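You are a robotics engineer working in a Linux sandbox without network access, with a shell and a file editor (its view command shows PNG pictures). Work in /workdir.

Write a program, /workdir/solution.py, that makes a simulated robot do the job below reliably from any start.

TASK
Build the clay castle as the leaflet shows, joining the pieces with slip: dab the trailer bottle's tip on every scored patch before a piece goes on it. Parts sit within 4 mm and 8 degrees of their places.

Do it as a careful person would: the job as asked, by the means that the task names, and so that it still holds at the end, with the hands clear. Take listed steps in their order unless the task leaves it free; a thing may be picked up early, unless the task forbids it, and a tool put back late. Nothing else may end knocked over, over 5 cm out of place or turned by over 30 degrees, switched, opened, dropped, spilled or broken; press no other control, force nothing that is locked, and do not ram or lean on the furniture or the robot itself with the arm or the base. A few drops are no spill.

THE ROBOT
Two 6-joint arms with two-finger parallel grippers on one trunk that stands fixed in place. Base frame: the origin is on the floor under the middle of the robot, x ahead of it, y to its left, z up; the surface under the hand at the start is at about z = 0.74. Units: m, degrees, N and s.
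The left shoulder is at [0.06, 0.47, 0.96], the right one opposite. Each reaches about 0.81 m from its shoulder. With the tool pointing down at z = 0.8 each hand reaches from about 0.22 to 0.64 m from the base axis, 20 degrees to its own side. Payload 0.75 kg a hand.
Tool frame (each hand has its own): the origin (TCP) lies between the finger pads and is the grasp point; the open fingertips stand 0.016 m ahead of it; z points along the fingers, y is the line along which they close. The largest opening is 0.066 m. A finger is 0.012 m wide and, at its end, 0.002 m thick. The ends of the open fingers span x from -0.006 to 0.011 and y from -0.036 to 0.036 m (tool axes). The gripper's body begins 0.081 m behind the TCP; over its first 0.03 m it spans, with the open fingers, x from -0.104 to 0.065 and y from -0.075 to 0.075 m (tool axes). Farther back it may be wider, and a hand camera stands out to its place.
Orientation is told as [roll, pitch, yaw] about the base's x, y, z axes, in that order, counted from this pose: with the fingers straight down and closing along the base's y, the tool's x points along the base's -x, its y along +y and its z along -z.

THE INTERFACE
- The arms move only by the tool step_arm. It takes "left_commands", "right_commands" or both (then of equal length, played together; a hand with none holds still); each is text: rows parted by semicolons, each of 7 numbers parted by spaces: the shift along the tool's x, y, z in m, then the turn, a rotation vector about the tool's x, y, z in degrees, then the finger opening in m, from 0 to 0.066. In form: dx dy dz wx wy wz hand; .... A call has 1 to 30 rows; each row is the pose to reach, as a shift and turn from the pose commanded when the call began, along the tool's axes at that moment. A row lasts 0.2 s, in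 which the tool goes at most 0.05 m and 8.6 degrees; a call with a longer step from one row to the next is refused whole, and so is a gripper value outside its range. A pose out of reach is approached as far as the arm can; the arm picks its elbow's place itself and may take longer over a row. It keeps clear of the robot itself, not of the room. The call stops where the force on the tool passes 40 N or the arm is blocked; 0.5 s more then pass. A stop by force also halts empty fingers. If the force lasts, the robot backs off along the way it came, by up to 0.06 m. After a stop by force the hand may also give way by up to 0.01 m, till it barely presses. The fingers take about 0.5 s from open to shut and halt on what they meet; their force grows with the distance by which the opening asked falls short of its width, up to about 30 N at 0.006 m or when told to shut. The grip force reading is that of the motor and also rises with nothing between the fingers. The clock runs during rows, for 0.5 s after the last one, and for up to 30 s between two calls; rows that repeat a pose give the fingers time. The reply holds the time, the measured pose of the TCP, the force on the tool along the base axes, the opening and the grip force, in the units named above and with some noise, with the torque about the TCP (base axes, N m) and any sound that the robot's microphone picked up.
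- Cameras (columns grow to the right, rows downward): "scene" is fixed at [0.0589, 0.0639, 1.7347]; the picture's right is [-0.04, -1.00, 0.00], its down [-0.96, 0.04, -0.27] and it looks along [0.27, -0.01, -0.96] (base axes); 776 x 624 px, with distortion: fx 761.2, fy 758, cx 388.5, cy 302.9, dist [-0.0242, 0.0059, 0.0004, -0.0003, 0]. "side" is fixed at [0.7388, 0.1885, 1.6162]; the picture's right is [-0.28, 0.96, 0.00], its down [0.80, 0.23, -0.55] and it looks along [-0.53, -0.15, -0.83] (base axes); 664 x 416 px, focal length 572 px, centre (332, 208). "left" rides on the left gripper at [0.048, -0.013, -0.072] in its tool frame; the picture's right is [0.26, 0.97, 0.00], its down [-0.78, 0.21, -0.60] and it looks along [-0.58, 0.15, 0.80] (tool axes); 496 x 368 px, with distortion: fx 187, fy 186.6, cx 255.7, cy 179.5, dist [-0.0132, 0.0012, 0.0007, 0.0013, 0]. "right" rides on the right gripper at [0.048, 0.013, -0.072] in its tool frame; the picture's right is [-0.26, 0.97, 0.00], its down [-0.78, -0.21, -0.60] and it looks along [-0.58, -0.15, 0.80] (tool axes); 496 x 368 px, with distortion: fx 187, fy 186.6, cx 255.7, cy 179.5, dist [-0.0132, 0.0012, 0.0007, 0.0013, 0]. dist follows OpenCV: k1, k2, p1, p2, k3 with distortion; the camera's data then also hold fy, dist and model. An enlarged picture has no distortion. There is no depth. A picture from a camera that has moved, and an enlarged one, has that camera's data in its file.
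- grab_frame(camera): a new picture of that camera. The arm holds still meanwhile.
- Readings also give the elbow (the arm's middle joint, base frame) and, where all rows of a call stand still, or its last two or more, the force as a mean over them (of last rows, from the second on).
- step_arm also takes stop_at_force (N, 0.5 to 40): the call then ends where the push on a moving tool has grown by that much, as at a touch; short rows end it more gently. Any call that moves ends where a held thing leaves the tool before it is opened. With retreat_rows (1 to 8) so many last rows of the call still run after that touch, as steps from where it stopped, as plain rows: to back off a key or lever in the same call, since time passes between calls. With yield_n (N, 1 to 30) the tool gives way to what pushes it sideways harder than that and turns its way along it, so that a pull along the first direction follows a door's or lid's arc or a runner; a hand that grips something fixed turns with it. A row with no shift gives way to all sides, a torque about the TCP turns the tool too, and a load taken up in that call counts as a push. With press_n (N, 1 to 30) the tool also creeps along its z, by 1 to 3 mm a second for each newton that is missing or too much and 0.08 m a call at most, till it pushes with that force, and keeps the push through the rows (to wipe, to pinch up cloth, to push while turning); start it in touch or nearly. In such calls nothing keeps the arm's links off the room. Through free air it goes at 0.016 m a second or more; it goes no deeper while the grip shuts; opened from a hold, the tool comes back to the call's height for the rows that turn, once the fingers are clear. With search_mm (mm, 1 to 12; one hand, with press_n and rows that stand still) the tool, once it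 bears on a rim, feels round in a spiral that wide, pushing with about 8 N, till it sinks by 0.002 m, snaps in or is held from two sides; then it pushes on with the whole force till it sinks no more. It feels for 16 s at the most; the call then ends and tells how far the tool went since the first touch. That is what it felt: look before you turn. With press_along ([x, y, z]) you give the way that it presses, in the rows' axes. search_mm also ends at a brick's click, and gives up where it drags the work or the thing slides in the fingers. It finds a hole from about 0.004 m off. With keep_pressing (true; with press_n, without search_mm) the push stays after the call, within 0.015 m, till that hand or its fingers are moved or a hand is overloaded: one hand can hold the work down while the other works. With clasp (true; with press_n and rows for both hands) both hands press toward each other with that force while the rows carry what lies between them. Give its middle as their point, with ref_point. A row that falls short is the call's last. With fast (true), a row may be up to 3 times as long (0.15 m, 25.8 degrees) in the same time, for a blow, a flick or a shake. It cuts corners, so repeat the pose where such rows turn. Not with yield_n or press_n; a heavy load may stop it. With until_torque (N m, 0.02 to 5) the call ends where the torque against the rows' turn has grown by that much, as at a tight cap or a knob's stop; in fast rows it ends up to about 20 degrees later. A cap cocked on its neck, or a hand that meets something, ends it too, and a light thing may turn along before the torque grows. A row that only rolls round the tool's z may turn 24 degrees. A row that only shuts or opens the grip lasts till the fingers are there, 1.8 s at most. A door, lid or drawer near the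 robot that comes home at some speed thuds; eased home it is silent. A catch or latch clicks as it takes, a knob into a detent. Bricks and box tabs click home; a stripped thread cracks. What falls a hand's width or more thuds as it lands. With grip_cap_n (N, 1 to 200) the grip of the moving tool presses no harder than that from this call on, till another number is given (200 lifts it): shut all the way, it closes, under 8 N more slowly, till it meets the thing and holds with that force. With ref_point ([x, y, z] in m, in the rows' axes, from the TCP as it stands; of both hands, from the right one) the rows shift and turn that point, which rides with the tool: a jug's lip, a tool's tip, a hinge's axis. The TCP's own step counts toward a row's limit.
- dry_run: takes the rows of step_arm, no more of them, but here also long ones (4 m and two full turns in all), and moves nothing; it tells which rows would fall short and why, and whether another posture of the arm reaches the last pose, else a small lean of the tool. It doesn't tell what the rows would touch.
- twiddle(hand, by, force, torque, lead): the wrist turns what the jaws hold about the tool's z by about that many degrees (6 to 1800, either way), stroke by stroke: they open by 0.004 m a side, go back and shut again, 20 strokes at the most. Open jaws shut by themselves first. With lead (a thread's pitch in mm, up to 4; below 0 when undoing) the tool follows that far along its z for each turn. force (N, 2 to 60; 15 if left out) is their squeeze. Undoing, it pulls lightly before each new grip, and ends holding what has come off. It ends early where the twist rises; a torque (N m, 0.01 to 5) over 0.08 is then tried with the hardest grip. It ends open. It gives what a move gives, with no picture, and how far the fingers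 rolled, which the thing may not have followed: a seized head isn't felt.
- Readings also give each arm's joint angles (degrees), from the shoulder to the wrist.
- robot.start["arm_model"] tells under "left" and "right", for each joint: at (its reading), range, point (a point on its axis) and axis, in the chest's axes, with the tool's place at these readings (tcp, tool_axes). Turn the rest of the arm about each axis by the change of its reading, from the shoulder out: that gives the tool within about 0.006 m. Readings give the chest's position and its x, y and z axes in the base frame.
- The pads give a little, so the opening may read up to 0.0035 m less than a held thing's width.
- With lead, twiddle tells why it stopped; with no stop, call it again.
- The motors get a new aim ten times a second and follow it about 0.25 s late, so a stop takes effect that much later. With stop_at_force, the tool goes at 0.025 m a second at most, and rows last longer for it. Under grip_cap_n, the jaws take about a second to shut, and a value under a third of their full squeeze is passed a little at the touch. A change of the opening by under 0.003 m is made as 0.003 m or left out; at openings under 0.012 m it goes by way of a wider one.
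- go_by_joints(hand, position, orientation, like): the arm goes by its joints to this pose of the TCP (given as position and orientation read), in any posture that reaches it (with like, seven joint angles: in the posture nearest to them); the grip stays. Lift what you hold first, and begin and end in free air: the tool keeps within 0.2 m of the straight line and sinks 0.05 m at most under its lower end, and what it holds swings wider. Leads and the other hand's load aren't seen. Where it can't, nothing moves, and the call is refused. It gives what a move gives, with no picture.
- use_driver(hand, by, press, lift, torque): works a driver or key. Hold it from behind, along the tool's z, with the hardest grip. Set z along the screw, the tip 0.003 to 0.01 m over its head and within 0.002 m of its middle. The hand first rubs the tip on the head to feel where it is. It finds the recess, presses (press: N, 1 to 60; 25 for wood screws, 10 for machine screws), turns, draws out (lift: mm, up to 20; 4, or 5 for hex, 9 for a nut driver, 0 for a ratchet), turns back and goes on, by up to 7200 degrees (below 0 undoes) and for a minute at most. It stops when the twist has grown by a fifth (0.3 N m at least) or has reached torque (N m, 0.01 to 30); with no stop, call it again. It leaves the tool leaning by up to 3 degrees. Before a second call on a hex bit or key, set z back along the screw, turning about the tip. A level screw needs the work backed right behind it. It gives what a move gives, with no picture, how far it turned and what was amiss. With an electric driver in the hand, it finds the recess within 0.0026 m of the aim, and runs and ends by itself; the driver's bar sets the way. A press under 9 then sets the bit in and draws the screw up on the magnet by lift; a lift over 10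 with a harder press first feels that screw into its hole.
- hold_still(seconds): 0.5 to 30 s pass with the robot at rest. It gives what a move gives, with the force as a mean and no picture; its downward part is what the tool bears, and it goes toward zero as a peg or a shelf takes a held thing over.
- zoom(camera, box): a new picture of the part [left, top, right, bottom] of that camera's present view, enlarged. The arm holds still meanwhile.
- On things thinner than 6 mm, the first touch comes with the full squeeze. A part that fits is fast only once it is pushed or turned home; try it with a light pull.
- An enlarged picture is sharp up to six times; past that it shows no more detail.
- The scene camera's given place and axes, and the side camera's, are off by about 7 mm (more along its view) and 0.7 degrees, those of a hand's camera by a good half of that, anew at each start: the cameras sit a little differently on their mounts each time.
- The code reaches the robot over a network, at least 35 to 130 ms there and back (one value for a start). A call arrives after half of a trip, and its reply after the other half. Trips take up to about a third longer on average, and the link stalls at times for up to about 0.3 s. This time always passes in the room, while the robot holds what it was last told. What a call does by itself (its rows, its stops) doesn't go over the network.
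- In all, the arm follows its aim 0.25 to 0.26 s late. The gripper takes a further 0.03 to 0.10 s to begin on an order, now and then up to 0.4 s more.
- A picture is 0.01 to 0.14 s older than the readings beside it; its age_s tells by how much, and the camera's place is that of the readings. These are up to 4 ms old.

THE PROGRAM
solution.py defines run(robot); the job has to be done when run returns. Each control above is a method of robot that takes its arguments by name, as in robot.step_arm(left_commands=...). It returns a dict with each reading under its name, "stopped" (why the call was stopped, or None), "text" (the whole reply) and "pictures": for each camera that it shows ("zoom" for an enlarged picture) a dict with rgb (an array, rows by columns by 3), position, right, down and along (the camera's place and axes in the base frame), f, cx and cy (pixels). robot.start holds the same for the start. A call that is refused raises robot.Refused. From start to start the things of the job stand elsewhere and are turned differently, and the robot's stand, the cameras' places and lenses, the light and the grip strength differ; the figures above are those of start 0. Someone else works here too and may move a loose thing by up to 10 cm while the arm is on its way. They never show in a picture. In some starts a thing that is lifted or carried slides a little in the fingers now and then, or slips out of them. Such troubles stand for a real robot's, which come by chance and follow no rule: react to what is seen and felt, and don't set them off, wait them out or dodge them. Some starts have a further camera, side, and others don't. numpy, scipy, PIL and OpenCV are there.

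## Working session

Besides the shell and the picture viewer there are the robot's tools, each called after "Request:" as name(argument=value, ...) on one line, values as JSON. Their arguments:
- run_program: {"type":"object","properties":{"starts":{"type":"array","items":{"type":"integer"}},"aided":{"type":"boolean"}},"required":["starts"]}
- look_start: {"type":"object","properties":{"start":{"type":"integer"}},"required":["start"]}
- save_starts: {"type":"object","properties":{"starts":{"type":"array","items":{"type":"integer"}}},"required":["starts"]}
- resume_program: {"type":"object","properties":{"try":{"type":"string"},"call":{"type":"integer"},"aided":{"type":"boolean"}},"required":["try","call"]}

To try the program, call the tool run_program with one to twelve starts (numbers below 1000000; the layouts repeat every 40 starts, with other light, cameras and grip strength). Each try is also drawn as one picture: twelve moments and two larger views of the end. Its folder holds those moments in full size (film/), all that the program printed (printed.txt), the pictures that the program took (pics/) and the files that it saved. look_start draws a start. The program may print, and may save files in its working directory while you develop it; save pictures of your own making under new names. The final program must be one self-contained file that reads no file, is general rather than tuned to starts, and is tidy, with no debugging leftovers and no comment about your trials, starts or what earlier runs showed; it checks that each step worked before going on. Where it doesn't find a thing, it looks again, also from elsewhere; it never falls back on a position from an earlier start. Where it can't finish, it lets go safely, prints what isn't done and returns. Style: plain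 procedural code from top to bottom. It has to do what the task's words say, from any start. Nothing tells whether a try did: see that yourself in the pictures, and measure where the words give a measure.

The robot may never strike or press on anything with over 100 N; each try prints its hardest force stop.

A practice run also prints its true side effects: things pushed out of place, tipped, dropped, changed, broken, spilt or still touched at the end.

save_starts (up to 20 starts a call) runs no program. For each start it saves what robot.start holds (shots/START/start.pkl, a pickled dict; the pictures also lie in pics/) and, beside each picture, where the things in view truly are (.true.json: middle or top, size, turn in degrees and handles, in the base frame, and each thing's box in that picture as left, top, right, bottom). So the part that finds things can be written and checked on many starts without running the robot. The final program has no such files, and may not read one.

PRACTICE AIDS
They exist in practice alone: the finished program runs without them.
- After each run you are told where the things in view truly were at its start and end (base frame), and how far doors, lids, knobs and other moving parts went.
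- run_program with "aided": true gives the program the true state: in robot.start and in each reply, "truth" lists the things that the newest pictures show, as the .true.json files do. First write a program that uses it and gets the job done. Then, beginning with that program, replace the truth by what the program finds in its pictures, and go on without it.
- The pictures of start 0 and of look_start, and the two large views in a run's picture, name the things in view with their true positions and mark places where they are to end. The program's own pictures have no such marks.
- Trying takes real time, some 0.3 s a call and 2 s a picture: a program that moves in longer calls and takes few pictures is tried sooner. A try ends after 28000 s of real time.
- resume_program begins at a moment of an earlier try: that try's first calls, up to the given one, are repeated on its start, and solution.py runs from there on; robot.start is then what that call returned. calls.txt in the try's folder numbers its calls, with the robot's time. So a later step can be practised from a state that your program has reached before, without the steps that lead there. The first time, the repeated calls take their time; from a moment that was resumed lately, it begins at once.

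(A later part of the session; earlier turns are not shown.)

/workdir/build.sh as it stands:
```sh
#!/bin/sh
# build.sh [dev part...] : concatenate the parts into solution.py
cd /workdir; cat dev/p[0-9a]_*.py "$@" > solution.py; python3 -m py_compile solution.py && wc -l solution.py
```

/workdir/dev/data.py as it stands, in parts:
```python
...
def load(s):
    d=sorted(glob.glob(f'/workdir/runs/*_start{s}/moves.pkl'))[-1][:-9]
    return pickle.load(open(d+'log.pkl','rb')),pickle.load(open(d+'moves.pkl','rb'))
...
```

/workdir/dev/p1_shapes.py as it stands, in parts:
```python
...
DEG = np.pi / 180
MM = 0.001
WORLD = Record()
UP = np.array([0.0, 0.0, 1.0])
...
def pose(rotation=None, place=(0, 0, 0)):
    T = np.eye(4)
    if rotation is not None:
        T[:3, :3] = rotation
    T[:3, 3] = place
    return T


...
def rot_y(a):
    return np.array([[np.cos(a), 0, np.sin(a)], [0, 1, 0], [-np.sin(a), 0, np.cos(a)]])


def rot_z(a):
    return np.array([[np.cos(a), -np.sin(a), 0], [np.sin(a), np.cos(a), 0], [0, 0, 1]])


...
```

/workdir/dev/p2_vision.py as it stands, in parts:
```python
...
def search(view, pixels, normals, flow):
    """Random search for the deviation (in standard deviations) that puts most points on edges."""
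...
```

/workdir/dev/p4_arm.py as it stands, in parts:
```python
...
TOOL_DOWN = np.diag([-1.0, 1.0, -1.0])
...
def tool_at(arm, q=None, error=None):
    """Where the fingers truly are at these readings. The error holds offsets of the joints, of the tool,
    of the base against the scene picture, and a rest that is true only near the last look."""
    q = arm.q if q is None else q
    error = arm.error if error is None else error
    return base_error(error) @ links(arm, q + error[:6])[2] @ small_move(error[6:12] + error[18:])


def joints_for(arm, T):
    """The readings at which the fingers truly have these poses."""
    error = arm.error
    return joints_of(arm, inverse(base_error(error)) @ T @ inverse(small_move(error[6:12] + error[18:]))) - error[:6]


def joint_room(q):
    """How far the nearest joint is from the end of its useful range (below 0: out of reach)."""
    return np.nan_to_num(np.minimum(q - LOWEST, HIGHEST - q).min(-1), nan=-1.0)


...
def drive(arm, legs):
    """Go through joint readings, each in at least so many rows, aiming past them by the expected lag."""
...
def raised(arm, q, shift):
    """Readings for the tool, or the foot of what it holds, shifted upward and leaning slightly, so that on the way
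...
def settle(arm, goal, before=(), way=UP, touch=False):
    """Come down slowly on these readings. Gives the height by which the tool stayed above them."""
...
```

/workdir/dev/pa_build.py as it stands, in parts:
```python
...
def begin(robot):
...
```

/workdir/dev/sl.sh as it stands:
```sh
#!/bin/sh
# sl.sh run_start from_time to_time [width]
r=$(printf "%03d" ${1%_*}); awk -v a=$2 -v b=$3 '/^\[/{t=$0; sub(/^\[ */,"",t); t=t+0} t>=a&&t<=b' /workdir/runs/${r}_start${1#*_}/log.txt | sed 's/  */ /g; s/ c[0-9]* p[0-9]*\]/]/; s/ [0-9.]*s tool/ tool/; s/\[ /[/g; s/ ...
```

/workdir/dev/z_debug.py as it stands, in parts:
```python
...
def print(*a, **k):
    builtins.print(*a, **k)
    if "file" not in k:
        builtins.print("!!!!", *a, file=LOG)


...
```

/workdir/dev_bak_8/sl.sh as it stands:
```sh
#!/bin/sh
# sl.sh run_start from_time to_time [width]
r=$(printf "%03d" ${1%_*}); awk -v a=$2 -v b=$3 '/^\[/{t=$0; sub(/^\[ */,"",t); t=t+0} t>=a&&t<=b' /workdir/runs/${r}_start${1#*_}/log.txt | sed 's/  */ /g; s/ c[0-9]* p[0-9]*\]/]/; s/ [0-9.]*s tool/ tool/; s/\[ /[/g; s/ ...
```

```bash
cd /workdir; cat dev/p4_arm.py | sed -n 60,190p; sed -n '/^def back_off/,/^def /p' dev/p6_travel.py
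```

```text
def tool_at(arm, q=None, error=None):
    """Where the fingers truly are at these readings. The error holds offsets of the joints, of the tool,
    of the base against the scene picture, and a rest that is true only near the last look."""
    q = arm.q if q is None else q
    error = arm.error if error is None else error
    return base_error(error) @ links(arm, q + error[:6])[2] @ small_move(error[6:12] + error[18:])


def joints_for(arm, T):
    """The readings at which the fingers truly have these poses."""
    error = arm.error
    return joints_of(arm, inverse(base_error(error)) @ T @ inverse(small_move(error[6:12] + error[18:]))) - error[:6]


def joint_room(q):
    """How far the nearest joint is from the end of its useful range (below 0: out of reach)."""
    return np.nan_to_num(np.minimum(q - LOWEST, HIGHEST - q).min(-1), nan=-1.0)


def read_pose(reply, arm):
    R = Rotation.from_euler("xyz", reply[arm.name + "_orientation"], degrees=True).as_matrix()
    return pose(R @ TOOL_DOWN, reply[arm.name + "_position"])


def take_readings(reply):
    WORLD.time = reply["t"]
    for arm in WORLD.arms:
        arm.q = joints_of(arm, read_pose(reply, arm))
        if np.isnan(arm.q).any():
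            arm.q = np.delete(np.array(reply[arm.name + "_joint angles"], float), 2) * DEG
        arm.opening = reply[arm.name + "_opening"]


def new_arm(name, start):
    arm = Record(name=name, side=1.0 if name == "right" else -1.0, asked=WIDEST, held=None, grip=None, width=0.0,
                 error=np.zeros(24), doubt=np.diag(ERROR_SPREAD ** 2), last_look=None, looks=0, fingers_found=False,
                 clay=None, adrift=False, jolted=False,
                 way=np.zeros(6), lag=np.zeros(6), last_settled=np.zeros(6), parked=False)
    tool = read_pose(start, arm)
    arm.command = pose(TOOL_DOWN if np.trace(TOOL_DOWN @ tool[:3, :3]) > 2.99 else tool[:3, :3],
                       tool[:3, 3] + 0.005 * UP)
    arm.lens = view_of(start["pictures"][name])
    arm.mount = inverse(tool) @ arm.lens.T
    return arm


def send(arm, poses, **options):
    """Command these read poses, in rows short enough for the arm."""
    rows = []
    for T in poses:
        last = rows[-1] if rows else arm.command
        twist = twist_between(last, T)
        count = int(max(np.linalg.norm(twist[:3]) / 0.048, np.linalg.norm(twist[3:]) / (8.3 * DEG))) + 1
        rows += [twisted(last, twist * k / count, last[:3, 3]) for k in range(1, count + 1)]
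    for first in range(0, len(rows), 30):
        steps = [inverse(arm.command) @ T for T in rows[first:first + 30]]
        text = ";".join(" ".join(f"{n:.6f}" for n in (*S[:3, 3], *rot_vector(S[:3, :3]) / DEG, arm.asked))
                        for S in steps)
        reply = WORLD.robot.step_arm(**{arm.name + "_commands": text}, **options)
        take_readings(reply)
        arm.command = arm.command @ steps[-1]
        arm.command[:3, :3] = Rotation.from_matrix(arm.command[:3, :3]).as_matrix()
        dropped = arm.held is not None and ("left the tool" in reply["text"] or arm.opening < 3 * MM)
        if dropped:
            arm.held.lost, arm.held = True, None
        if dropped or reply["stopped"] or "out of reach" in reply["text"]:
            if reply["stopped"]:
                arm.command = read_pose(reply, arm)
            else:
                arm.command = links(arm, arm.q - expected_lag(arm, arm.q, arm.way))[2]
            arm.way, arm.adrift = np.zeros(6), True
            raise Trouble(f"the {arm.name} hand lost its hold" if dropped else
                          f"the {arm.name} arm stopped: {reply['stopped'] or 'out of reach'}")


def expected_lag(arm, q, way):
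    """How far weight and friction leave the joints from their aims after they have moved that way."""
    load = np.linalg.norm((links(arm, q)[1] - shoulder_of(arm))[:2]) / 0.47
    return arm.lag + SAG * [1, 1.6 * load - 0.6, 1, 1, 1, 1] - way * PLAY * [1, load, 1, 1, 1, 1]


def drive(arm, legs):
    """Go through joint readings, each in at least so many rows, aiming past them by the expected lag."""
    if not min(joint_room(goal) for goal, _ in legs) > -5 * DEG:
        raise Trouble(f"the {arm.name} arm cannot reach there")
    last, poses = arm.q, []
    for goal, rows in legs:
        twist = twist_between(links(arm, last)[2], links(arm, goal)[2])
        rows = max(rows, int(max(np.linalg.norm(twist[:3]) / 0.04, np.linalg.norm(twist[3:]) / (7.5 * DEG),
                                 np.abs(goal - last).max() / (7.5 * DEG))) + 1)
        arm.way = np.where(np.abs(goal - last) > 0.05 * DEG, np.sign(goal - last), arm.way)
        poses += [links(arm, q - expected_lag(arm, q, arm.way))[2] for q in np.linspace(last, goal, rows + 1)[1:]]
        last = goal
    arm.parked = False
    send(arm, poses)


def raised(arm, q, shift):
    """Readings for the tool, or the foot of what it holds, shifted upward and leaning slightly, so that on the way
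    back to q the three big joints all turn forward: only then does their friction repeat."""
    foot = np.eye(4) if arm.held is None else arm.grip
    now = links(arm, q)[2] @ foot
    J = np.array([twist_between(now, links(arm, q + 1e-5 * e)[2] @ foot) / 1e-5 for e in np.eye(6)]).T
    leads = -np.array([0.4, 0.95]) * DEG * np.linalg.norm(shift) / (12 * MM)
    return q + np.linalg.lstsq(np.vstack([J[:3], np.eye(6)[[0, 2]], 0.01 * J[3:]]), np.r_[shift, leads, 0, 0, 0],
                               rcond=None)[0]


def settle(arm, goal, before=(), way=UP, touch=False):
    """Come down slowly on these readings. Gives the height by which the tool stayed above them."""
    if not joint_room(goal) > -5 * DEG:
        raise Trouble(f"the {arm.name} arm cannot reach there")
    legs = list(before)
    run = (goal - (legs[-1][0] if legs else arm.q))[:3] / DEG
    if (run < [0.15, 0.35, 0.4]).any() or run.max() > 4:
        legs.append((raised(arm, goal, 12 * MM * way), int(np.clip(np.abs(run).max() / 1.2, 3, 7))))
    drive(arm, legs + [(goal, 5)])
    short = tool_at(arm)[2, 3] - tool_at(arm, goal)[2, 3]
    if not touch and arm.adrift:
        arm.command, arm.adrift = links(arm, arm.q - expected_lag(arm, arm.q, arm.way))[2], False
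    elif not touch and short < 8 * MM:
        arm.lag = arm.lag + (arm.q - goal) * (0.55 if np.abs(goal - arm.last_settled).max() < 6 * DEG else 0.9)
        arm.last_settled = goal
    return short


def set_fingers(arm, opening):
    arm.asked = float(np.clip(opening, 0, WIDEST))
    send(arm, [arm.command])
def back_off(arm, shift, gently=False):
    """Move the tool straight by this shift."""
    goal = joints_for(arm, shifted(tool_at(arm), shift))
    if not (joint_room(goal) > -4 * DEG and np.abs(goal - arm.q).max() < 45 * DEG):
        goal = lifted(arm, arm.q, np.linalg.norm(shift))
    drive(arm, [(arm.q + share * (goal - arm.q), rows) for share, rows in [(0.17, 9)] * gently + [(0.3, 2), (1, 2)]])


def park(arm):
```

```bash
cd /workdir/dev; sh sl.sh 52_4009 255 290 210; echo; sh sl.sh 52_4009 690 736 210
```

```text
[255] miss [-1.1 3.1 -3.1][0.4 0.4 0.1] F [-1.4, 0.9, 2.2]
[255] L37 l q0.84 h tool[0.2 -1.2 0.6][0.1 0.1 -0.] window wall(275,0.87,0.56)[-0.4 -0.8 0.][0. 0. 0.3]
[257] miss [1.6 0 1.7][0.4 -0.1 0.2] F [-0.4, 1.8, 2.4]
[259] miss [1.9 -0.3 0.3][-0.3 -0.4 -0.1] F [2.8, -0.7, 2.4]
[262] miss [0.3 -0.5 0.9][0. 0.1 -0.1] F [-1.3, 0.5, 1.4]
[262] fingers 0.0 -> 9.1
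[264] set_on_castle window wall
[266] L38 l q0.91 h0.90 tool[-0.1 0.7 0.2][0.1 -0.1 -0.] floor(56,1.00,0.63)[-0.3 -0.4 -0.][0. 0. 0.3] held(197)[0.1 -0.7 0.6][0.9 0.3 -0.3] true-mine [0.6 1.5 1.5]
[269] miss [-0.4 1.3 -0.3][0. 0 -0.1] F [2.2, -0.2, 0.1]
[269] L39 l q0.99 h0.87 tool[-0.1 0. -0.][0. 0. 0.] held(198)[-0.2 0. -0.1][-0.1 -0.2 0.1] true-mine [0.6 1.6 0.5]
[272] miss [-0.8 -0.5 0.5][-0.1 0.1 0.2] F [2.5, -0.8, 0.8]
[272] L40 l q1.07 h0.94 tool[0.2 0.2 0.2][0. 0.1 -0.] held(198)[0. 0 0.1][0.1 0. 0.1] true-mine [-0.3 1.3 0.8]
[274] touch miss [-0.5 -1.5 2.1][-0.3 0. -0.4] F [-0.7, 1.3, 3.9]
[274] touch_down -> -0.4 0.0s
[276] touch miss [1. -1.4 1.8][-0.2 -0.1 -0.1] F [4.2, -0.8, 6.4]
[276] touch_down -> -0.7 0.0s
[278] touch miss [-0.8 0 2.1][0 -0.3 -0.4] F [0.5, -0.4, 3.0]
[278] touch_down -> -0.4 0.0s
[281] touch miss [0 0.3 2.3][0 -0.1 -0.4] F [1.2, 0.5, 3.9]
[281] touch_down -> -0.2 0.0s
[283] fingers 33.6 -> 33.9
[284] measure_castle 1
[288] L41 l q0.80 h tool[0.7 0.3 -0.3][0 0.1 0.] window wall(257,0.82,0.71)[1.3 0.3 -0.][0. 0 0.4] floor(208,0.97,0.90)[-1.9 0.8 -0.][0 0. -0.4] true-mine [0.6 0.6 0.5]
[288] SEAT window wall off [0.2 3.5] true-mine [0.5 0.6 0.5]
[288] pick window wall left tilt 40 at [588.5 50. 758.3] cost 1.9 AGAIN

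[694] miss [1.1 -0.6 -0.1][0 -0.4 -0.4] F [-0.2, 0.5, 1.1]
[694] L86 l q0.72 h tool[0.3 -0.3 -0.9][-0.3 -0.2 -0.1] gate wall(263,0.74,0.65)[0.5 -0.7 0.][0. 0. 0.2]
[697] miss [1. -0.5 0.4][-0.2 0 0.] F [1.0, 0.3, 2.5]
[698] fingers 0.0 -> 9.1
[699] set_on_castle gate wall
[706] L87 l q0.81 h0.80 tool[0. 0.3 0.1][-0.1 -0.2 0.] floor(351,0.83,0.73)[0.3 -0.4 0.][0. 0. 0.2] held(310)[0.4 0.4 -0.3][-0.5 0. 0.5] true-mine [0.6 0.9 1.7]
[709] miss [-1.3 1.9 -2.6][0.3 0.3 0.4] F [2.2, 0.2, 2.1]
[709] L88 l q0.95 h0.78 tool[0. 0. 0.2][0 -0.1 -0.1] held(307)[0. -0.1 0.][0.1 0 -0.] true-mine [0.2 0.3 1.2]
[711] miss [0.3 1. 0.8][0 0.3 0.1] F [1.6, 0.3, 1.7]
[711] L89 l q0.94 h0.81 tool[0. -0.1 0.1][0 0 0.] held(306)[0 0 -0.][0. 0 -0.] true-mine [0.7 0.5 0.8]
[715] miss [-0.6 -0.2 0.1][0.3 0.1 -0.2] F [0.6, 2.4, 2.9]
[715] L90 l q0.92 h0.76 tool[0.1 0.1 0.1][0.1 0. -0.] held(297)[0. -0.1 0.][0.1 0. -0.1] true-mine [0.5 0.1 0.6]
[717] touch miss [-0.5 -1.3 2.1][-0.1 0 -0.] F [1.9, -0.4, 5.2]
[717] touch_down -> -0.4 0.0s
[719] touch miss [-1.8 -1.2 2.][-0.2 0.1 -0.2] F [2.3, 0.4, 8.1]
[719] touch_down -> -0.5 0.0s
[722] touch miss [-3.3 -3.8 2.1][-0.3 0. -0.3] F [1.2, -0.4, 8.1]
[722] touch_down -> -0.4 0.0s
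[724] touch miss [-5. -2.9 2.4][0.1 0.4 -0.3] F [-5.3, 4.3, 6.0]
[724] touch_down -> -0.1 0.0s
[726] touch miss [-4.8 -2.7 2.2][-0.1 0.5 -0.6] F [-5.3, 5.4, 8.1]
[726] touch_down -> -0.3 0.0s
[728] touch miss [-5.3 -3.7 2.1][0.1 0.3 -0.6] F [-6.3, 5.5, 6.0]
[728] touch_down -> -0.4 0.0s
[730] fingers 33.6 -> 33.9
[731] measure_castle -1
[735] L91 l q0.65 h tool[0.1 -1. -0.5][-0.1 -0.4 0.2] gate wall(242,0.67,0.60)[1.4 -1.8 0.][0 0.1 0.4] floor(552,0.80,0.71)[-3. 3.2 -0.][0. 0 -1.1] true-mine [-0.3 0.3 0.7]
[735] SEAT gate wall off [6.5 -1.5] true-mine [-0.2 0.4 0.7]
[735] pick gate wall left tilt 30 at [534.2 35.1 758.1] cost 1.0 AGAIN
```

```bash
cd /workdir/dev; cat > touchstat.py <<'E'
import re,glob,sys,numpy as np
np.set_printoptions(precision=2,suppress=True)
rows=[];free=[]
for d in sorted(sum([glob.glob(f'../runs/{r}_*') for r in sys.argv[1:]],[])):
    kind=None
    for l in open(d+'/log.txt'):
        m=re.search(r'pick (.*?) (left|right) tilt (\d+)',l)
        if m: arm=m[2]; kind=None
        m=re.search(r'\] (?:join|set_on_castle) (.*)',l)
        if m: kind=m[1].strip(); n=0; last=None
        m=re.search(r'settle( touch)? miss \[(.*?)\]\[(.*?)\]',l)
        if m and kind:
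            v=np.array(m[2].split(),float)
            if m[1]:
                rows.append((kind,arm,n,v,last,d[-9:])); n+=1
            else: last=v
        if 'fingers' in l: kind=None
first=[r for r in rows if r[2]==0]
V=np.array([r[3] for r in first]); L=np.array([r[4] for r in first])
print(len(first),'first touch |xy| pct 50/75/90/97',np.percentile(np.linalg.norm(V[:,:2],axis=1),[50,75,90,97]),'z',np.percentile(V[:,2],[10,50,90]))
print('free before',np.percentile(np.linalg.norm(L[:,:2],axis=1),[50,75,90,97]),'z',np.percentile(L[:,2],[3,10,50,90,97]))
for a in ('left','right'):
    s=np.array([r[1]==a for r in first]); print(a,s.sum(),'mean',V[s].mean(0),'sd',V[s].std(0),'corr with free',[np.corrcoef(V[s,i],L[s,i])[0,1].round(2) for i in range(3)])
    print(np.corrcoef(V[s].T))
for k in sorted({r[0] for r in first}):
    s=np.array([r[0]==k for r in first]); print(k,s.sum(),np.percentile(np.linalg.norm(V[s,:2],axis=1),[50,90]), 'touches',np.mean([r[0]==k for r in rows])*len(rows)/s.sum())
E
python3 touchstat.py 049 050 051 052 048 045; sed -n 1,58p p4_arm.py | grep -n "PLAY\|SAG"
```

```text
346 first touch |xy| pct 50/75/90/97 [0.89 1.21 1.6  2.49] z [1.4 2.4 3.4]
free before [0.78 1.25 1.64 2.61] z [-2.96 -1.5   0.1   1.5   2.96]
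left 100 mean [ 0.24 -0.36  2.64] sd [0.83 0.73 1.27] corr with free [np.float64(0.2), np.float64(-0.17), np.float64(-0.18)]
[[ 1.    0.03  0.28]
 [ 0.03  1.   -0.26]
 [ 0.28 -0.26  1.  ]]
right 246 mean [0.4  0.23 2.85] sd [1.52 1.46 4.64] corr with free [np.float64(0.78), np.float64(0.57), np.float64(0.92)]
[[1.   0.22 0.78]
 [0.22 1.   0.63]
 [0.78 0.63 1.  ]]
cone 57 [0.91 1.37] touches 1.5614035087719298
gate wall 41 [0.85 2.13] touches 2.1219512195121952
roof 28 [0.96 1.35] touches 1.9642857142857142
short wall 67 [1.06 2.16] touches 3.0597014925373136
spire 30 [0.69 1.28] touches 1.7333333333333334
tower 57 [0.81 1.68] touches 2.12280701754386
turret 29 [0.71 1.27] touches 2.793103448275862
window wall 37 [1.1  1.64] touches 1.9189189189189189
10:PLAY = np.array([0.25, 0.72, 0.36, 0.1, 0.1, 0.22]) * DEG
11:SAG = np.array([0.0, 1.15, 0.0, 0.0, 0.5, 0.0]) * DEG
```

```bash
cd /workdir; cat > dev/x10.py <<'E'


def run(robot):
    import pickle
    begin(robot)
    out = []
    arm = WORLD.arms[1]
    WORLD.board = None
    arm.asked = 0.03
    rng = np.random.default_rng(int(robot.start["right_position"][0] * 1e4))
    for k in range(6):
        T = pose(rot_z(rng.uniform(-40, 60) * DEG) @ rot_y(-rng.uniform(0, 35) * DEG) @ TOOL_DOWN, [rng.uniform(0.36, 0.52), rng.uniform(-0.25, -0.02), 0.95])
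        goal = joints_for(arm, T)
        if not joint_room(goal) > 0:
            continue
        drive(arm, [(goal, 10)])
        settle(arm, goal), settle(arm, goal)
        top = raised(arm, goal, 18 * MM * UP)
        above = goal + (top - goal) / 3
        for n in range(12):
            drive(arm, [(top, 3), (above, 5)])
            a = arm.q - above
            pa = (tool_at(arm) - tool_at(arm, above))[:3, 3]
            drive(arm, [(goal, (2, 4)[n % 2])])
            out.append((k, n % 2, a, arm.q - goal, pa, (tool_at(arm) - tool_at(arm, goal))[:3, 3]))
    pickle.dump(out, open("out.pkl", "wb"))
E
./build.sh dev/x10.py
```

```text
2513 solution.py
```

Request:
run_program(starts=[3,9])

```text
start 3: the program crashed; ended at 100 s after 55 calls; force stops 0; side effects: none; picture: runs/053_start3/film.png
truly, at the start (base frame, m): castle floor middle [0.476, -0.177, 0.753], turned -90.0 degrees; gate wall middle [0.432, 0.013, 0.776], turned -90.0 degrees; window wall middle [0.504, -0.002, 0.776], turned -90.0 degrees; short wall middle [0.446, 0.134, 0.776], turned 51.0 degrees; round tower middle [0.32, -0.008, 0.783], turned -97.0 degrees; cone roof middle [0.311, -0.145, 0.769], turned -2.0 degrees; short wall middle [0.38, -0.18, 0.776], turned 119.0 degrees; round tower middle [0.342, 0.087, 0.783], turned 176.0 degrees; cone roof middle [0.33, -0.47, 0.769], turned 34.0 degrees; battlement roof middle [0.338, -0.293, 0.758], turned 90.0 degrees; square turret middle [0.53, -0.31, 0.762], turned -64.0 degrees; pyramid spire middle [0.433, -0.38, 0.765], turned 15.0 degrees; slip trailer bottle middle [0.451, -0.462, 0.829], turned -90.0 degrees; trailer stand middle [0.451, -0.462, 0.786], turned -90.0 degrees; clay pieces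 board middle [0.422, -0.177, 0.744], turned -90.0 degrees; castle leaflet middle [0.672, -0.19, 0.873], turned -90.0 degrees
truly, at the end (base frame, m): castle floor middle [0.476, -0.177, 0.753], turned -90.0 degrees; gate wall middle [0.432, 0.013, 0.776], turned -90.0 degrees; window wall middle [0.504, -0.002, 0.776], turned -90.0 degrees; short wall middle [0.446, 0.134, 0.776], turned 51.0 degrees; round tower middle [0.32, -0.008, 0.783], turned -97.0 degrees; cone roof middle [0.311, -0.145, 0.769], turned -2.0 degrees; short wall middle [0.38, -0.18, 0.776], turned 119.0 degrees; round tower middle [0.342, 0.087, 0.783], turned 176.0 degrees; cone roof middle [0.33, -0.47, 0.769], turned 34.0 degrees; battlement roof middle [0.338, -0.293, 0.758], turned 90.0 degrees; square turret middle [0.53, -0.31, 0.762], turned -64.0 degrees; pyramid spire middle [0.433, -0.38, 0.765], turned 15.0 degrees; clay pieces board middle [0.422, -0.177, 0.744], turned -90.0 degrees; wire scoring tool middle [0.573, 0.109, 0.746], turned -86.0 degrees; castle leaflet middle [0.672, -0.19, 0.873], turned -90.0 degrees; wooden spoon middle [0.612, 0.25, 0.747], turned -89.0 degrees
Traceback (most recent call last):
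  File "solution.py", line 2503, in run
    drive(arm, [(goal, 10)])
    ~~~~~^^^^^^^^^^^^^^^^^^^
  File "solution.py", line 930, in drive
    send(arm, poses)
    ~~~~^^^^^^^^^^^^
  File "solution.py", line 907, in send
    raise Trouble(f"the {arm.name} hand lost its hold" if dropped else
<run_path>.Trouble: the right arm stopped: out of reach

start 9: the program ran to its end; ended at 291 s after 162 calls; force stops 0; side effects: none; picture: runs/053_start9/film.png
truly, at the start (base frame, m): castle floor middle [0.538, 0.031, 0.753], turned -76.0 degrees; gate wall middle [0.473, 0.22, 0.776], turned -90.0 degrees; window wall middle [0.545, 0.205, 0.776], turned -90.0 degrees; short wall middle [0.639, 0.294, 0.763], turned 5.0 degrees; round tower middle [0.537, 0.349, 0.783], turned -112.0 degrees; cone roof middle [0.377, -0.149, 0.769], turned -77.0 degrees; short wall middle [0.369, 0.165, 0.776], turned 134.0 degrees; round tower middle [0.364, 0.22, 0.783], turned -42.0 degrees; cone roof middle [0.389, -0.26, 0.769], turned 74.0 degrees; battlement roof middle [0.525, -0.148, 0.758], turned -90.0 degrees; square turret middle [0.437, 0.112, 0.762], turned -109.0 degrees; pyramid spire middle [0.369, 0.074, 0.765], turned 154.0 degrees; slip trailer bottle middle [0.495, -0.255, 0.829], turned -90.0 degrees; trailer stand middle [0.495, -0.255, 0.786], turned -90.0 degrees; clay pieces board middle [0.465, 0.03, 0.744], turned -90.0 degrees; wire scoring tool middle [0.619, 0.309, 0.746], turned -86.0 degrees
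truly, at the end (base frame, m): castle floor middle [0.538, 0.031, 0.753], turned -76.0 degrees; gate wall middle [0.473, 0.22, 0.776], turned -90.0 degrees; window wall middle [0.545, 0.205, 0.776], turned -90.0 degrees; short wall middle [0.639, 0.294, 0.763], turned 5.0 degrees; round tower middle [0.537, 0.349, 0.783], turned -112.0 degrees; cone roof middle [0.377, -0.149, 0.769], turned -77.0 degrees; short wall middle [0.369, 0.165, 0.776], turned 134.0 degrees; round tower middle [0.364, 0.22, 0.783], turned -42.0 degrees; cone roof middle [0.389, -0.26, 0.769], turned 74.0 degrees; battlement roof middle [0.525, -0.148, 0.758], turned -90.0 degrees; square turret middle [0.437, 0.112, 0.762], turned -109.0 degrees; pyramid spire middle [0.369, 0.074, 0.765], turned 154.0 degrees; slip trailer bottle middle [0.495, -0.255, 0.829], turned -90.0 degrees; clay pieces board middle [0.465, 0.03, 0.744], turned -90.0 degrees; trailer stand middle [0.495, -0.255, 0.786], turned -90.0 degrees; castle leaflet middle [0.722, 0.01, 0.873], turned -90.0 degrees
```

```bash
cd /workdir; python3 - <<'E'
import pickle,numpy as np
np.set_printoptions(precision=2,suppress=True)
o=pickle.load(open('runs/053_start9/out.pkl','rb'))
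k=np.array([r[0] for r in o]); m=np.array([r[1] for r in o]); A=np.degrees([r[2] for r in o]);B=np.degrees([r[3] for r in o]);PA=np.array([r[4] for r in o])*1e3;PB=np.array([r[5] for r in o])*1e3
for X in (A,B,PA,PB):
    print('means',*[X[k==i].mean(0) for i in sorted(set(k))][:3])
    for i in set(k): X[k==i]-=X[k==i].mean(0)
print('sd',A.std(0),B.std(0),(B-A).std(0)); print('sd',PA.std(0),PB.std(0),(PB-PA).std(0))
for j in (0,1): print(j,(PB-PA)[m==j].std(0),PB[m==j].std(0))
print([np.corrcoef(PA[:,i],PB[:,i])[0,1].round(2) for i in range(3)])
E
```

```text
means [ 0.04  0.16 -0.22  0.15  0.17 -0.21] [ 0.08  0.07 -0.15 -0.11  0.14  0.21] [-0.04  0.   -0.13  0.07  0.15 -0.04]
means [ 0.01  0.07 -0.1   0.18  0.11 -0.28] [ 0.09  0.1  -0.27 -0.08  0.29  0.19] [ 0.04  0.04 -0.03 -0.1   0.12  0.23]
means [ 0.11  0.88 -0.02] [-0.2   0.36  0.15] [ 0.13 -0.1   0.53]
means [-0.15  0.54 -0.04] [-0.31  0.46  0.45] [-0.08 -0.14  0.03]
sd [0.08 0.14 0.27 0.16 0.17 0.21] [0.07 0.15 0.24 0.19 0.21 0.21] [0.09 0.16 0.29 0.22 0.23 0.2 ]
sd [0.59 0.52 1.08] [0.52 0.61 0.93] [0.64 0.6  1.28]
0 [0.63 0.58 1.22] [0.52 0.48 0.78]
1 [0.65 0.61 1.34] [0.52 0.69 1.04]
[np.float64(0.34), np.float64(0.44), np.float64(0.2)]
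```

```bash
cd /workdir/dev; cat rp.py | head -30; cat heldbench.py | head -50; for r in 040 041 044 046 047 048 050 051 052; do echo $r $(ls -d ../runs/${r}_* 2>/dev/null | wc -l) $(cat ../runs/${r}_*/log.txt 2>/dev/null | grep -c "held.*true-mine"); done
```

```text
exec(open('/workdir/dev/dbg.py').read())
import io
class Rob:
    class Refused(Exception): pass
class U(pickle.Unpickler):
    def persistent_load(s,p):
        return {'robot':lambda:Rob(),'shape':lambda:SHAPES[p[1]],'fixed':lambda:{'platform':PLATFORM,'table':TABLE}[p[1]],'rgb':lambda:None}[p[0]]()
FLOOR0=SHAPES['floor']
def restore(state):
    SHAPES['floor']=FLOOR0
    w,extra=U(io.BytesIO(state)).load();vars(WORLD).clear();vars(WORLD).update(w);SHAPES['floor']=WORLD.floor.shape;return extra
def rundir(run): return glob.glob('/workdir/runs/%s*'%run)[0] if not os.path.isdir('/workdir/runs/'+run) else '/workdir/runs/'+run
def load_look(run,n):
    state,meta,png,truth=pickle.load(open('%s/L%03d.pkl'%(rundir(run),n),'rb'))
    args=restore(state);pic=dict(meta,rgb=cv2.imdecode(png,1))
    WORLD.robot.zoom=lambda **k:{'pictures':{'zoom':pic}}
    return args,truth
def load_plan(run,n):
    state,cam,jpg=pickle.load(open('%s/P%03d.pkl'%(rundir(run),n),'rb'))
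    args=restore(state);return make_view(cv2.imdecode(jpg,1),*cam),args[0]
def tw(A,B):
    t=twist_between(A,B);return '%s%s'%((t[:3]/MM).round(1),(t[3:]/DEG).round(1))
def cached_plan(s):
    jpg,cam,B,L,lay=pickle.load(open('/workdir/plans/%d.pkl'%s,'rb'))
    return make_view(cv2.imdecode(jpg,1),*cam),body('board',B),body('leaflet',L),lay
# heldbench.py [variant file] [kinds]: chains of looks with a held piece in aided runs; error of fit_held against the truth
exec(open('/workdir/dev/rp.py').read())
import re
def carries(runs=('033','036','040','041','047')):
    out=[]
    for f in sorted(sum((glob.glob('/workdir/runs/%s_*/log.txt'%r) for r in runs),[])):
        run=f.split('/')[3];cur=None;joining=False
        for l in open(f):
            m=re.search(r'\] pick (.*?) (left|right) tilt (\d+)',l)
            if m: kind=m[1];joining=False
            if re.search(r'fingers 0.0 ->',l): cur=[];out.append((run,kind,cur))
            if '] join' in l: joining=True
            if '] put_down' in l or '] recover' in l: joining=False
            m=re.search(r'L(\d+) . q([\d.]*).*held\((\d+)\)\[([^\]]*)\]\[([^\]]*)\] (true-mine \[([^\]]*)\])?',l)
            if m and cur is not None:
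                cur.append((int(m[1]),np.r_[np.array(m[4].split(),float)*MM,np.array(m[5].split(),float)*DEG],np.array(m[7].split(),float)*MM if m[7] and joining else None))
    return [c for c in out if any(x[2] is not None for x in c[2]) and all(x[2] is None or np.linalg.norm(x[2])<.03 for x in c[2]) and not (c[0]=='040_start72' and c[2][0][0]==63)]
def centre(arm,G):
    c=apply(tool_at(arm)@G,arm.held.shape.corners);return (c.min(0)+c.max(0))/2
def chain(run,looks,show=False):
    state=None;res=[]
    for n,twist,err in looks:
        (arm,focus,points,least,*_),truth=load_look(run,n)
        rec=twisted(arm.grip,twist,arm.grip[:3,3]);k=arm.held.kind
        if state is None: state=dict(grip=arm.grip,first_grip=arm.first_grip,**extra_state(arm))
        vars(arm).update(state);view=hand_view(arm,points,least);bad=False;G=arm.grip
        try: fit_held(arm,view)
        except Trouble: bad=True
        state={a:getattr(arm,a) for a in state}
        if err is not None:
            e=centre(arm,rec)+err-centre(arm,arm.grip)
            t=min((t for t in truth if NAMES.get(t['name'])==k),key=lambda t:np.linalg.norm(t['centre']-centre(arm,rec)))
            res.append((n,e/MM,err/MM,tilt_of(tool_at(arm)@arm.grip)/DEG,t['tilt'],bad,twist_between(G,arm.grip)/np.repeat([MM,DEG],3)))
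    return res
def extra_state(arm): return {}
if __name__=='__main__':
    if sys.argv[1]!='-': exec(open(sys.argv[1]).read())
    kinds=sys.argv[2].split(',');R={}
    for run,kind,looks in carries():
        if any(k in kind for k in kinds): R[run,kind,looks[0][0]]=chain(run,looks)
    pickle.dump(R,open('/tmp/hb_%s_%s.pkl'%(os.path.basename(sys.argv[1]),kinds[0]),'wb'))
    for kind in sorted({k[1] for k in R}):
        rows=[r for k,v in R.items() if k[1]==kind for r in v]
        for name,i in (('rec',2),('new',1)):
            e=np.array([r[i] for r in rows]);h=np.linalg.norm(e[:,:2],axis=1);z=np.abs(e[:,2])
            print(kind,name,len(e),'xy med %.2f p90 %.2f >3:%d >5:%d | z med %.2f p90 %.2f >3:%d >5:%d'%(np.median(h),np.percentile(h,90),(h>3).sum(),(h>5).sum(),np.median(z),np.percentile(z,90),(z>3).sum(),(z>5).sum()),end='')
            print(' tilt>3:',sum(abs(r[3]-r[4])>3 for r in rows),'unseen',sum(r[5] for r in rows)) if i==1 else print()
040 10 838
041 10 950
044 1 0
046 1 0
047 2 115
048 4 461
050 2 232
051 3 346
052 3 243
```

```bash
cd /workdir/dev; sed -i "s/if '\] join' in l: joining=True/if '] join' in l or '] set_on_castle' in l: joining=True/; s/runs=('033','036','040','041','047')/runs=('040','041','047','048','050','051')/; s/def extra_state(arm): return {}/def extra_state(arm): return dict(jolted=not arm.held.flat)/" heldbench.py; cat dbg.py | head -5; cat > /tmp/v0.py <<'E'
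def fit_held(arm,view): pass
E
(timeout 560 python3 heldbench.py /tmp/v0.py wall,tower,cone,roof,turret,spire > /tmp/v0.txt 2>&1 &  timeout 560 python3 heldbench.py - wall,tower,cone,roof,turret,spire > /tmp/v1.txt 2>&1; wait); grep new /tmp/v0.txt; echo; grep new /tmp/v1.txt; tail -3 /tmp/v1.txt
```

```text
import sys,os,glob,pickle,json,time
sys.path.insert(0,'/workdir');sys.path.insert(0,'/workdir/dev')
for _f in sorted(glob.glob('/workdir/dev/p[0-9a]_*.py')): exec(compile(open(_f).read(),_f,'exec'))
from mont import mont
from data import load
cone new 195 xy med 0.98 p90 1.73 >3:0 >5:0 | z med 0.49 p90 1.13 >3:0 >5:0 tilt>3: 0 unseen 0
gate wall new 116 xy med 0.76 p90 1.53 >3:0 >5:0 | z med 0.77 p90 1.84 >3:8 >5:4 tilt>3: 1 unseen 0
roof new 121 xy med 0.87 p90 1.59 >3:2 >5:1 | z med 1.18 p90 2.20 >3:7 >5:3 tilt>3: 0 unseen 0
short wall new 286 xy med 1.02 p90 2.66 >3:17 >5:4 | z med 0.73 p90 2.29 >3:20 >5:10 tilt>3: 4 unseen 0
spire new 113 xy med 0.91 p90 1.62 >3:0 >5:0 | z med 0.41 p90 1.23 >3:4 >5:0 tilt>3: 0 unseen 0
tower new 241 xy med 1.14 p90 2.14 >3:5 >5:0 | z med 0.87 p90 2.02 >3:0 >5:0 tilt>3: 0 unseen 0
turret new 105 xy med 0.94 p90 1.57 >3:6 >5:6 | z med 0.95 p90 2.24 >3:3 >5:0 tilt>3: 6 unseen 0
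window wall new 139 xy med 0.81 p90 1.44 >3:0 >5:0 | z med 0.52 p90 1.39 >3:4 >5:0 tilt>3: 0 unseen 0

cone new 195 xy med 0.93 p90 1.60 >3:0 >5:0 | z med 0.63 p90 1.31 >3:1 >5:0 tilt>3: 0 unseen 0
gate wall new 116 xy med 0.77 p90 1.42 >3:0 >5:0 | z med 0.66 p90 1.79 >3:0 >5:0 tilt>3: 0 unseen 0
roof new 121 xy med 0.68 p90 1.26 >3:2 >5:1 | z med 0.84 p90 1.52 >3:0 >5:0 tilt>3: 0 unseen 0
short wall new 286 xy med 1.06 p90 2.13 >3:15 >5:0 | z med 1.32 p90 2.54 >3:19 >5:8 tilt>3: 1 unseen 0
spire new 113 xy med 0.74 p90 1.22 >3:0 >5:0 | z med 0.66 p90 1.32 >3:0 >5:0 tilt>3: 0 unseen 0
tower new 241 xy med 1.05 p90 2.08 >3:4 >5:0 | z med 1.23 p90 1.95 >3:5 >5:0 tilt>3: 0 unseen 0
turret new 105 xy med 0.71 p90 1.41 >3:6 >5:4 | z med 1.11 p90 1.90 >3:0 >5:0 tilt>3: 6 unseen 0
window wall new 139 xy med 0.78 p90 1.40 >3:0 >5:0 | z med 0.63 p90 1.28 >3:0 >5:0 tilt>3: 0 unseen 0
turret new 105 xy med 0.71 p90 1.41 >3:6 >5:4 | z med 1.11 p90 1.90 >3:0 >5:0 tilt>3: 6 unseen 0
window wall rec 139 xy med 0.81 p90 1.42 >3:1 >5:0 | z med 0.60 p90 1.30 >3:1 >5:0
window wall new 139 xy med 0.78 p90 1.40 >3:0 >5:0 | z med 0.63 p90 1.28 >3:0 >5:0 tilt>3: 0 unseen 0
```

```bash
cd /workdir/dev; python3 - <<'E'
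import pickle,numpy as np
np.set_printoptions(precision=1,suppress=True)
a=pickle.load(open('/tmp/hb_v0.py_wall.pkl','rb'));b=pickle.load(open('/tmp/hb_-_wall.pkl','rb'))
for k in a:
    ea=np.array([r[1] for r in a[k]]);eb=np.array([r[1] for r in b[k]])
    ha,hb=np.linalg.norm(ea[:,:2],axis=1),np.linalg.norm(eb[:,:2],axis=1)
    if max(ha[:4].max(),hb[:4].max())>2.5: print(k,'\n  none',ha[:8],'z',ea[:8,2],'\n  cur ',hb[:8],'z',eb[:8,2])
for kind in ('short wall','tower'):
  for d in (a,b):
    h=np.array([np.linalg.norm(v[min(2,len(v)-1)][1][:2]) for k,v in d.items() if k[1]==kind]); print(kind,len(h),np.percentile(h,[50,75,90,100]))
E
```

```text
('040_start100', 'short wall', 50) 
  none [2.7 3.2 2.9 2.7 3.2 2.8] z [1.2 1.8 1.8 2.7 1.8 2.4] 
  cur  [3.2 4.2 4.4 2.6 4.1 3.9] z [0.9 1.7 1.4 1.5 0.3 1.5]
('040_start100', 'short wall', 67) 
  none [1.1 1.2 1. ] z [-11.  -10.6 -10.8] 
  cur  [2.8 1.8 1.9] z [-10.6  -9.   -9.2]
('040_start107', 'short wall', 46) 
  none [2.7 3.3 2.6 2.8] z [3.  2.5 2.3 2.8] 
  cur  [1.2 1.9 1.1 0.8] z [2.  1.8 1.3 1.3]
('040_start109', 'tower', 166) 
  none [2.5] z [0.7] 
  cur  [2.8] z [1.3]
('040_start111', 'short wall', 55) 
  none [4.2 4.8 4.3 4.4 3.4 4.3 4.2] z [5.8 5.7 5.7 5.2 5.8 5.7 5.8] 
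  cur  [1.3 1.3 1.  1.1 0.3 1.2 1.1] z [2.5 2.9 2.9 2.4 2.6 2.6 2.4]
('040_start111', 'tower', 149) 
  none [2.8 2.8 3.2 2.8] z [1.8 2.2 1.4 1.5] 
  cur  [1.5 1.7 2.1 1.4] z [1.3 1.6 0.8 0.8]
('040_start139', 'short wall', 70) 
  none [6.6 6.4 6.  6.7] z [4.7 3.9 4.3 4.6] 
  cur  [3.7 3.6 3.  3. ] z [3.8 3.1 3.9 2.8]
('040_start88', 'window wall', 39) 
  none [0.  0.4] z [0.8 1.3] 
  cur  [2.5 2.6] z [-2.3 -2.5]
('041_start120', 'tower', 138) 
  none [1.5 1.6 1.5 2. ] z [0.9 1.1 1.4 1. ] 
  cur  [2.3 2.  2.  2.5] z [1.9 1.9 2.3 1.6]
('041_start73', 'short wall', 57) 
  none [2.7 2.5 2.7 2.8 2.5 2.1] z [-0.8  0.4  0.2 -0.3 -0.5 -0.4] 
  cur  [0.4 0.5 1.1 1.3 1.1 1.6] z [-2.4 -1.2 -1.3 -2.  -1.7 -1.7]
('041_start73', 'tower', 149) 
  none [0.5 0.2 1. ] z [-0.1  0.2  0. ] 
  cur  [1.9 1.  2.5] z [1.2 1.1 1.2]
('041_start74', 'short wall', 78) 
  none [2.2 1.9 2.6 2. ] z [4.4 3.8 3.4 3.9] 
  cur  [1.  0.6 1.6 1.1] z [1.6 1.1 0.8 1.4]
('041_start76', 'tower', 123) 
  none [2.6 2.8 2.  2.1 2.2 2.4 0.5] z [2.  1.5 2.1 1.6 1.7 1.6 1.5] 
  cur  [1.4 2.  1.  1.6 1.  0.8 1.2] z [1.3 1.2 1.6 1.3 1.  0.9 0.9]
('041_start76', 'tower', 142) 
  none [2.8] z [1.2] 
  cur  [3.] z [1.4]
('047_start3018', 'short wall', 51) 
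  none [2.7 3.  2.9] z [2.4 2.2 2.3] 
  cur  [1.8 2.  2. ] z [3.3 3.  3.1]
('048_start3005', 'short wall', 79) 
  none [0.5 1.6] z [0.6 0.7] 
  cur  [1.2 2.8] z [0.7 0.9]
('048_start3005', 'tower', 159) 
  none [4.2 3.5 3.6 3.3] z [1.2 1.3 1.1 1.1] 
  cur  [3.8 3.2 3.4 3.2] z [1.2 1.5 1.3 1.3]
('048_start3005', 'tower', 178) 
  none [2.5 1.3 1.4 2.1 1.9 2.1 2.1 1.9] z [2.6 2.  2.1 1.8 1.9 2.2 2.3 2.5] 
  cur  [1.8 0.8 0.7 1.4 1.3 1.4 1.3 1.7] z [1.4 0.8 0.9 0.6 0.6 0.9 0.9 1.1]
('048_start3021', 'tower', 158) 
  none [2.7 1.8 1.3 0.8 1.1] z [2.3 2.  1.3 1.  1.6] 
  cur  [2.1 1.1 1.2 0.4 0.6] z [2.3 1.7 1.  0.8 1.4]
('048_start3049', 'short wall', 78) 
  none [2.6 2.  2.4 2.5 2.7] z [1.7 1.9 1.7 2.4 1.7] 
  cur  [1.8 1.2 1.6 1.6 1.6] z [1.4 1.6 1.5 2.1 1.2]
('048_start3049', 'tower', 169) 
  none [2.  1.5 1.2] z [1.7 1.5 2.3] 
  cur  [2.5 1.7 2.2] z [3.3 3.  3.8]
('048_start3072', 'short wall', 64) 
  none [3.1] z [0.4] 
  cur  [3.1] z [0.4]
('048_start3072', 'short wall', 68) 
  none [3.3 3. ] z [1.2 1.1] 
  cur  [3.3 3. ] z [1.2 1.1]
('050_start4010', 'turret', 137) 
  none [10.8 10.5 10.4 10.3 10.5 10.7] z [ 0.6  1.  -0.6 -0.9  0.2  0.2] 
  cur  [11.7  6.   5.1  4.6  5.9  4.1] z [ 1.8  0.6 -0.9 -1.  -0.3 -0.2]
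('050_start4010', 'cone', 213) 
  none [2.2 3.  2.3 2.2 2.6] z [-0.2 -0.   0.2 -0.1  0.3] 
  cur  [1.9 2.7 1.8 1.9 2.3] z [-0.7 -0.7 -0.4 -0.7 -0.2]
('050_start4026', 'short wall', 59) 
  none [0.7 0.9 0.6 1.2 0.6 0.3 0.3 1.5] z [-0.6 -0.2 -0.2  0.  -0.2 -0.6  0.1 -1.1] 
  cur  [0.7 0.8 2.4 2.8 3.5 3.2 3.  2.8] z [ 0.6  1.  -1.8 -3.9 -7.4 -5.4 -4.7 -6.2]
short wall 80 [1.  1.4 2.6 6. ]
short wall 80 [1.1 1.6 2.1 4.4]
tower 63 [1.  1.7 2.2 3.6]
tower 63 [1.2 1.6 2.2 3.4]
```

```bash
cd /workdir; for f in runs/051_*/log.txt runs/052_*/log.txt; do grep -A1 "AGAIN.*after" $f | sed 's/  */ /g' | grep -v "^--" | sed 's/.*\] L[0-9]* . \(q[0-9./]*\) .*\(floor([^)]*)\[[^]]*\]\).*/   \1 \2/; s/!!!! AGAIN //' | paste - - | cut -c1-130; done; sed -n '/^def best_place/,/^def /p' dev/p9_route.py
```

```text
short wall after 13 s floor [-1 0 0]	[ 370 c200 p72] set_on_castle short wall
roof after 13 s floor [-4 -3 19]	[ 609 c352 p117] settle touch miss [-3.9 -0.7 0.7][-0.5 0.3 0. ] F [-3.6, -3.1, 6.1]
turret after 14 s floor [0 0 0]	[ 761 c431 p144] set_on_castle turret
spire after 15 s floor [ 0 -1 0]	[ 962 c529 p173] set_on_castle spire
spire after 15 s floor [0 0 0]	[ 986 c547 p179] set_on_castle spire
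spire after 17 s floor [-4 -1 18]	[ 1016 c567 p185] settle touch miss [-4. 1.7 -0.9][-0.6 0.5 0. ] F [0.0, 2.0, 6.1]
tower after 14 s floor [0 0 0]	[ 1070 c607 p202] set_on_castle tower
cone after 14 s floor [0 0 0]	[ 1295 c728 p237] set_on_castle cone
cone after 15 s floor [0 0 0]	[ 1359 c768 p250] set_on_castle cone
window wall after 17 s floor [-1 0 0]	[ 336 c186 p62] set_on_castle window wall
short wall after 15 s floor [-1 0 0]	[ 398 c226 p74] set_on_castle short wall
short wall after 13 s floor [0 0 0]	[ 460 c265 p86] set_on_castle short wall
gate wall after 18 s floor [1 0 0]	[ 782 c363 p111] set_on_castle gate wall
roof after 14 s floor [-4 -4 17]	[ 969 c462 p152] settle touch miss [-0.3 -3.2 1.1][-0.1 0.8 0.2] F [-1.1, -3.5, 10.1]
turret after 14 s floor [-1 0 0]	[ 1163 c563 p186] set_on_castle turret
spire after 17 s floor [0 0 0]	[ 1357 c662 p214] set_on_castle spire
tower after 19 s floor [1 0 0]	[ 1436 c707 p229] set_on_castle tower
cone after 17 s floor [0 0 0]	[ 1701 c856 p273] set_on_castle cone
cone after 17 s floor [-1 0 0]	[ 1776 c913 p298] set_on_castle cone
window wall after 16 s floor [0 0 0]	[ 281 c148 p53] set_on_castle window wall
short wall after 14 s floor [-1 -1 24]	[ 357 c193 p66] settle touch miss [ 0.4 -1. -0.1][-0.3 0.1 0.2] F [-0.4, -1.6, 3.2]
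roof after 18 s floor [-6 -4 19]	[ 610 c340 p114] settle touch miss [-2.6 -0.6 -0. ][0.1 0.5 0.4] F [-2.6, -3.1, 7.2]
turret after 14 s floor [0 0 0]	[ 769 c420 p141] set_on_castle turret
spire after 15 s floor [-2 -2 0]	[ 1009 c541 p175] set_on_castle spire
tower after 16 s floor [0 0 0]	[ 1068 c579 p187] set_on_castle tower
tower after 18 s floor [-2 3 0]	[ 1139 c621 p201] set_on_castle tower
cone after 15 s floor [0 0 0]	[ 1331 c733 p233] set_on_castle cone
cone after 17 s floor [-1 0 0]	[ 1396 c772 p245] set_on_castle cone
window wall after 18 s floor [-3 3 18]	   q0.42 floor(69,0.44,0.17)[2.4 0.5 0. ]
window wall after 17 s floor [-2 2 21]	   q0.31 floor(60,0.33,0.17)[0. 0. 0.]
short wall after 12 s floor [0 0 0]	   q0.85 floor(246,0.87,0.83)[-0.4 0. -0. ]
gate wall after 16 s floor [-5 4 16]	   q0.48 floor(472,0.50,0.39)[-4.8 2.7 0. ]
gate wall after 18 s floor [-5 3 17]	   q0.47 floor(481,0.49,0.40)[-5.2 2.5 -0. ]
window wall after 19 s floor [-2 2 21]	   q0.46 floor(74,0.48,0.25)[ 3.4 -0.8 0. ]
short wall after 14 s floor [-3 -2 21]	   q0.57 floor(302,0.59,0.51)[ 2.8 -6.2 0. ]
window wall after 20 s floor [-4 -4 20]	   q0.66 floor(109,0.68,0.40)[2.4 5. 0. ]
short wall after 17 s floor [-3 2 19]	   q0.34 floor(195,0.36,0.34)[0. 0. 0.]
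gate wall after 16 s floor [-1 1 0]	   q0.70 floor(237,0.72,0.43)[-0.5 0.4 -0. ]
turret after 20 s floor [-8 6 3]	   q0.24 floor(463,0.26,0.21)[0. 0. 0.]
spire after 14 s floor [-1 0 0]	   q0.67 floor(298,0.69,0.62)[-0.5 -0.7 -0. ]
tower after 18 s floor [0 0 0]	   q0.60 floor(345,0.62,0.46)[ 0.1 -0.5 -0.1]
cone after 17 s floor [-1 -1 0]	   q0.83 floor(318,0.85,0.76)[-0.6 -0.5 0. ]
def best_place(arm, poses, rise, extras=0.0):
    """The index of the pose that the held thing can best be set down in; less strict than the planning was."""
    others = present() + [WORLD.leaflet, PLATFORM]
    tools = poses @ inverse(arm.grip)
    cost = hand_costs(arm, tools, rise, 2.5 * DEG) + extras
    cost += 0.15 * np.nan_to_num(np.abs(joints_for(arm, tools) - arm.q).max(1))
    best, total = cheapest(cost, lambda i: crowding(tools[i], arm.width - LETTING_GO, others, rise, 1.5 * MM))
    if total == np.inf:
        raise Trouble(f"the {arm.held.kind} cannot be set down there as it is held")
    return best
```

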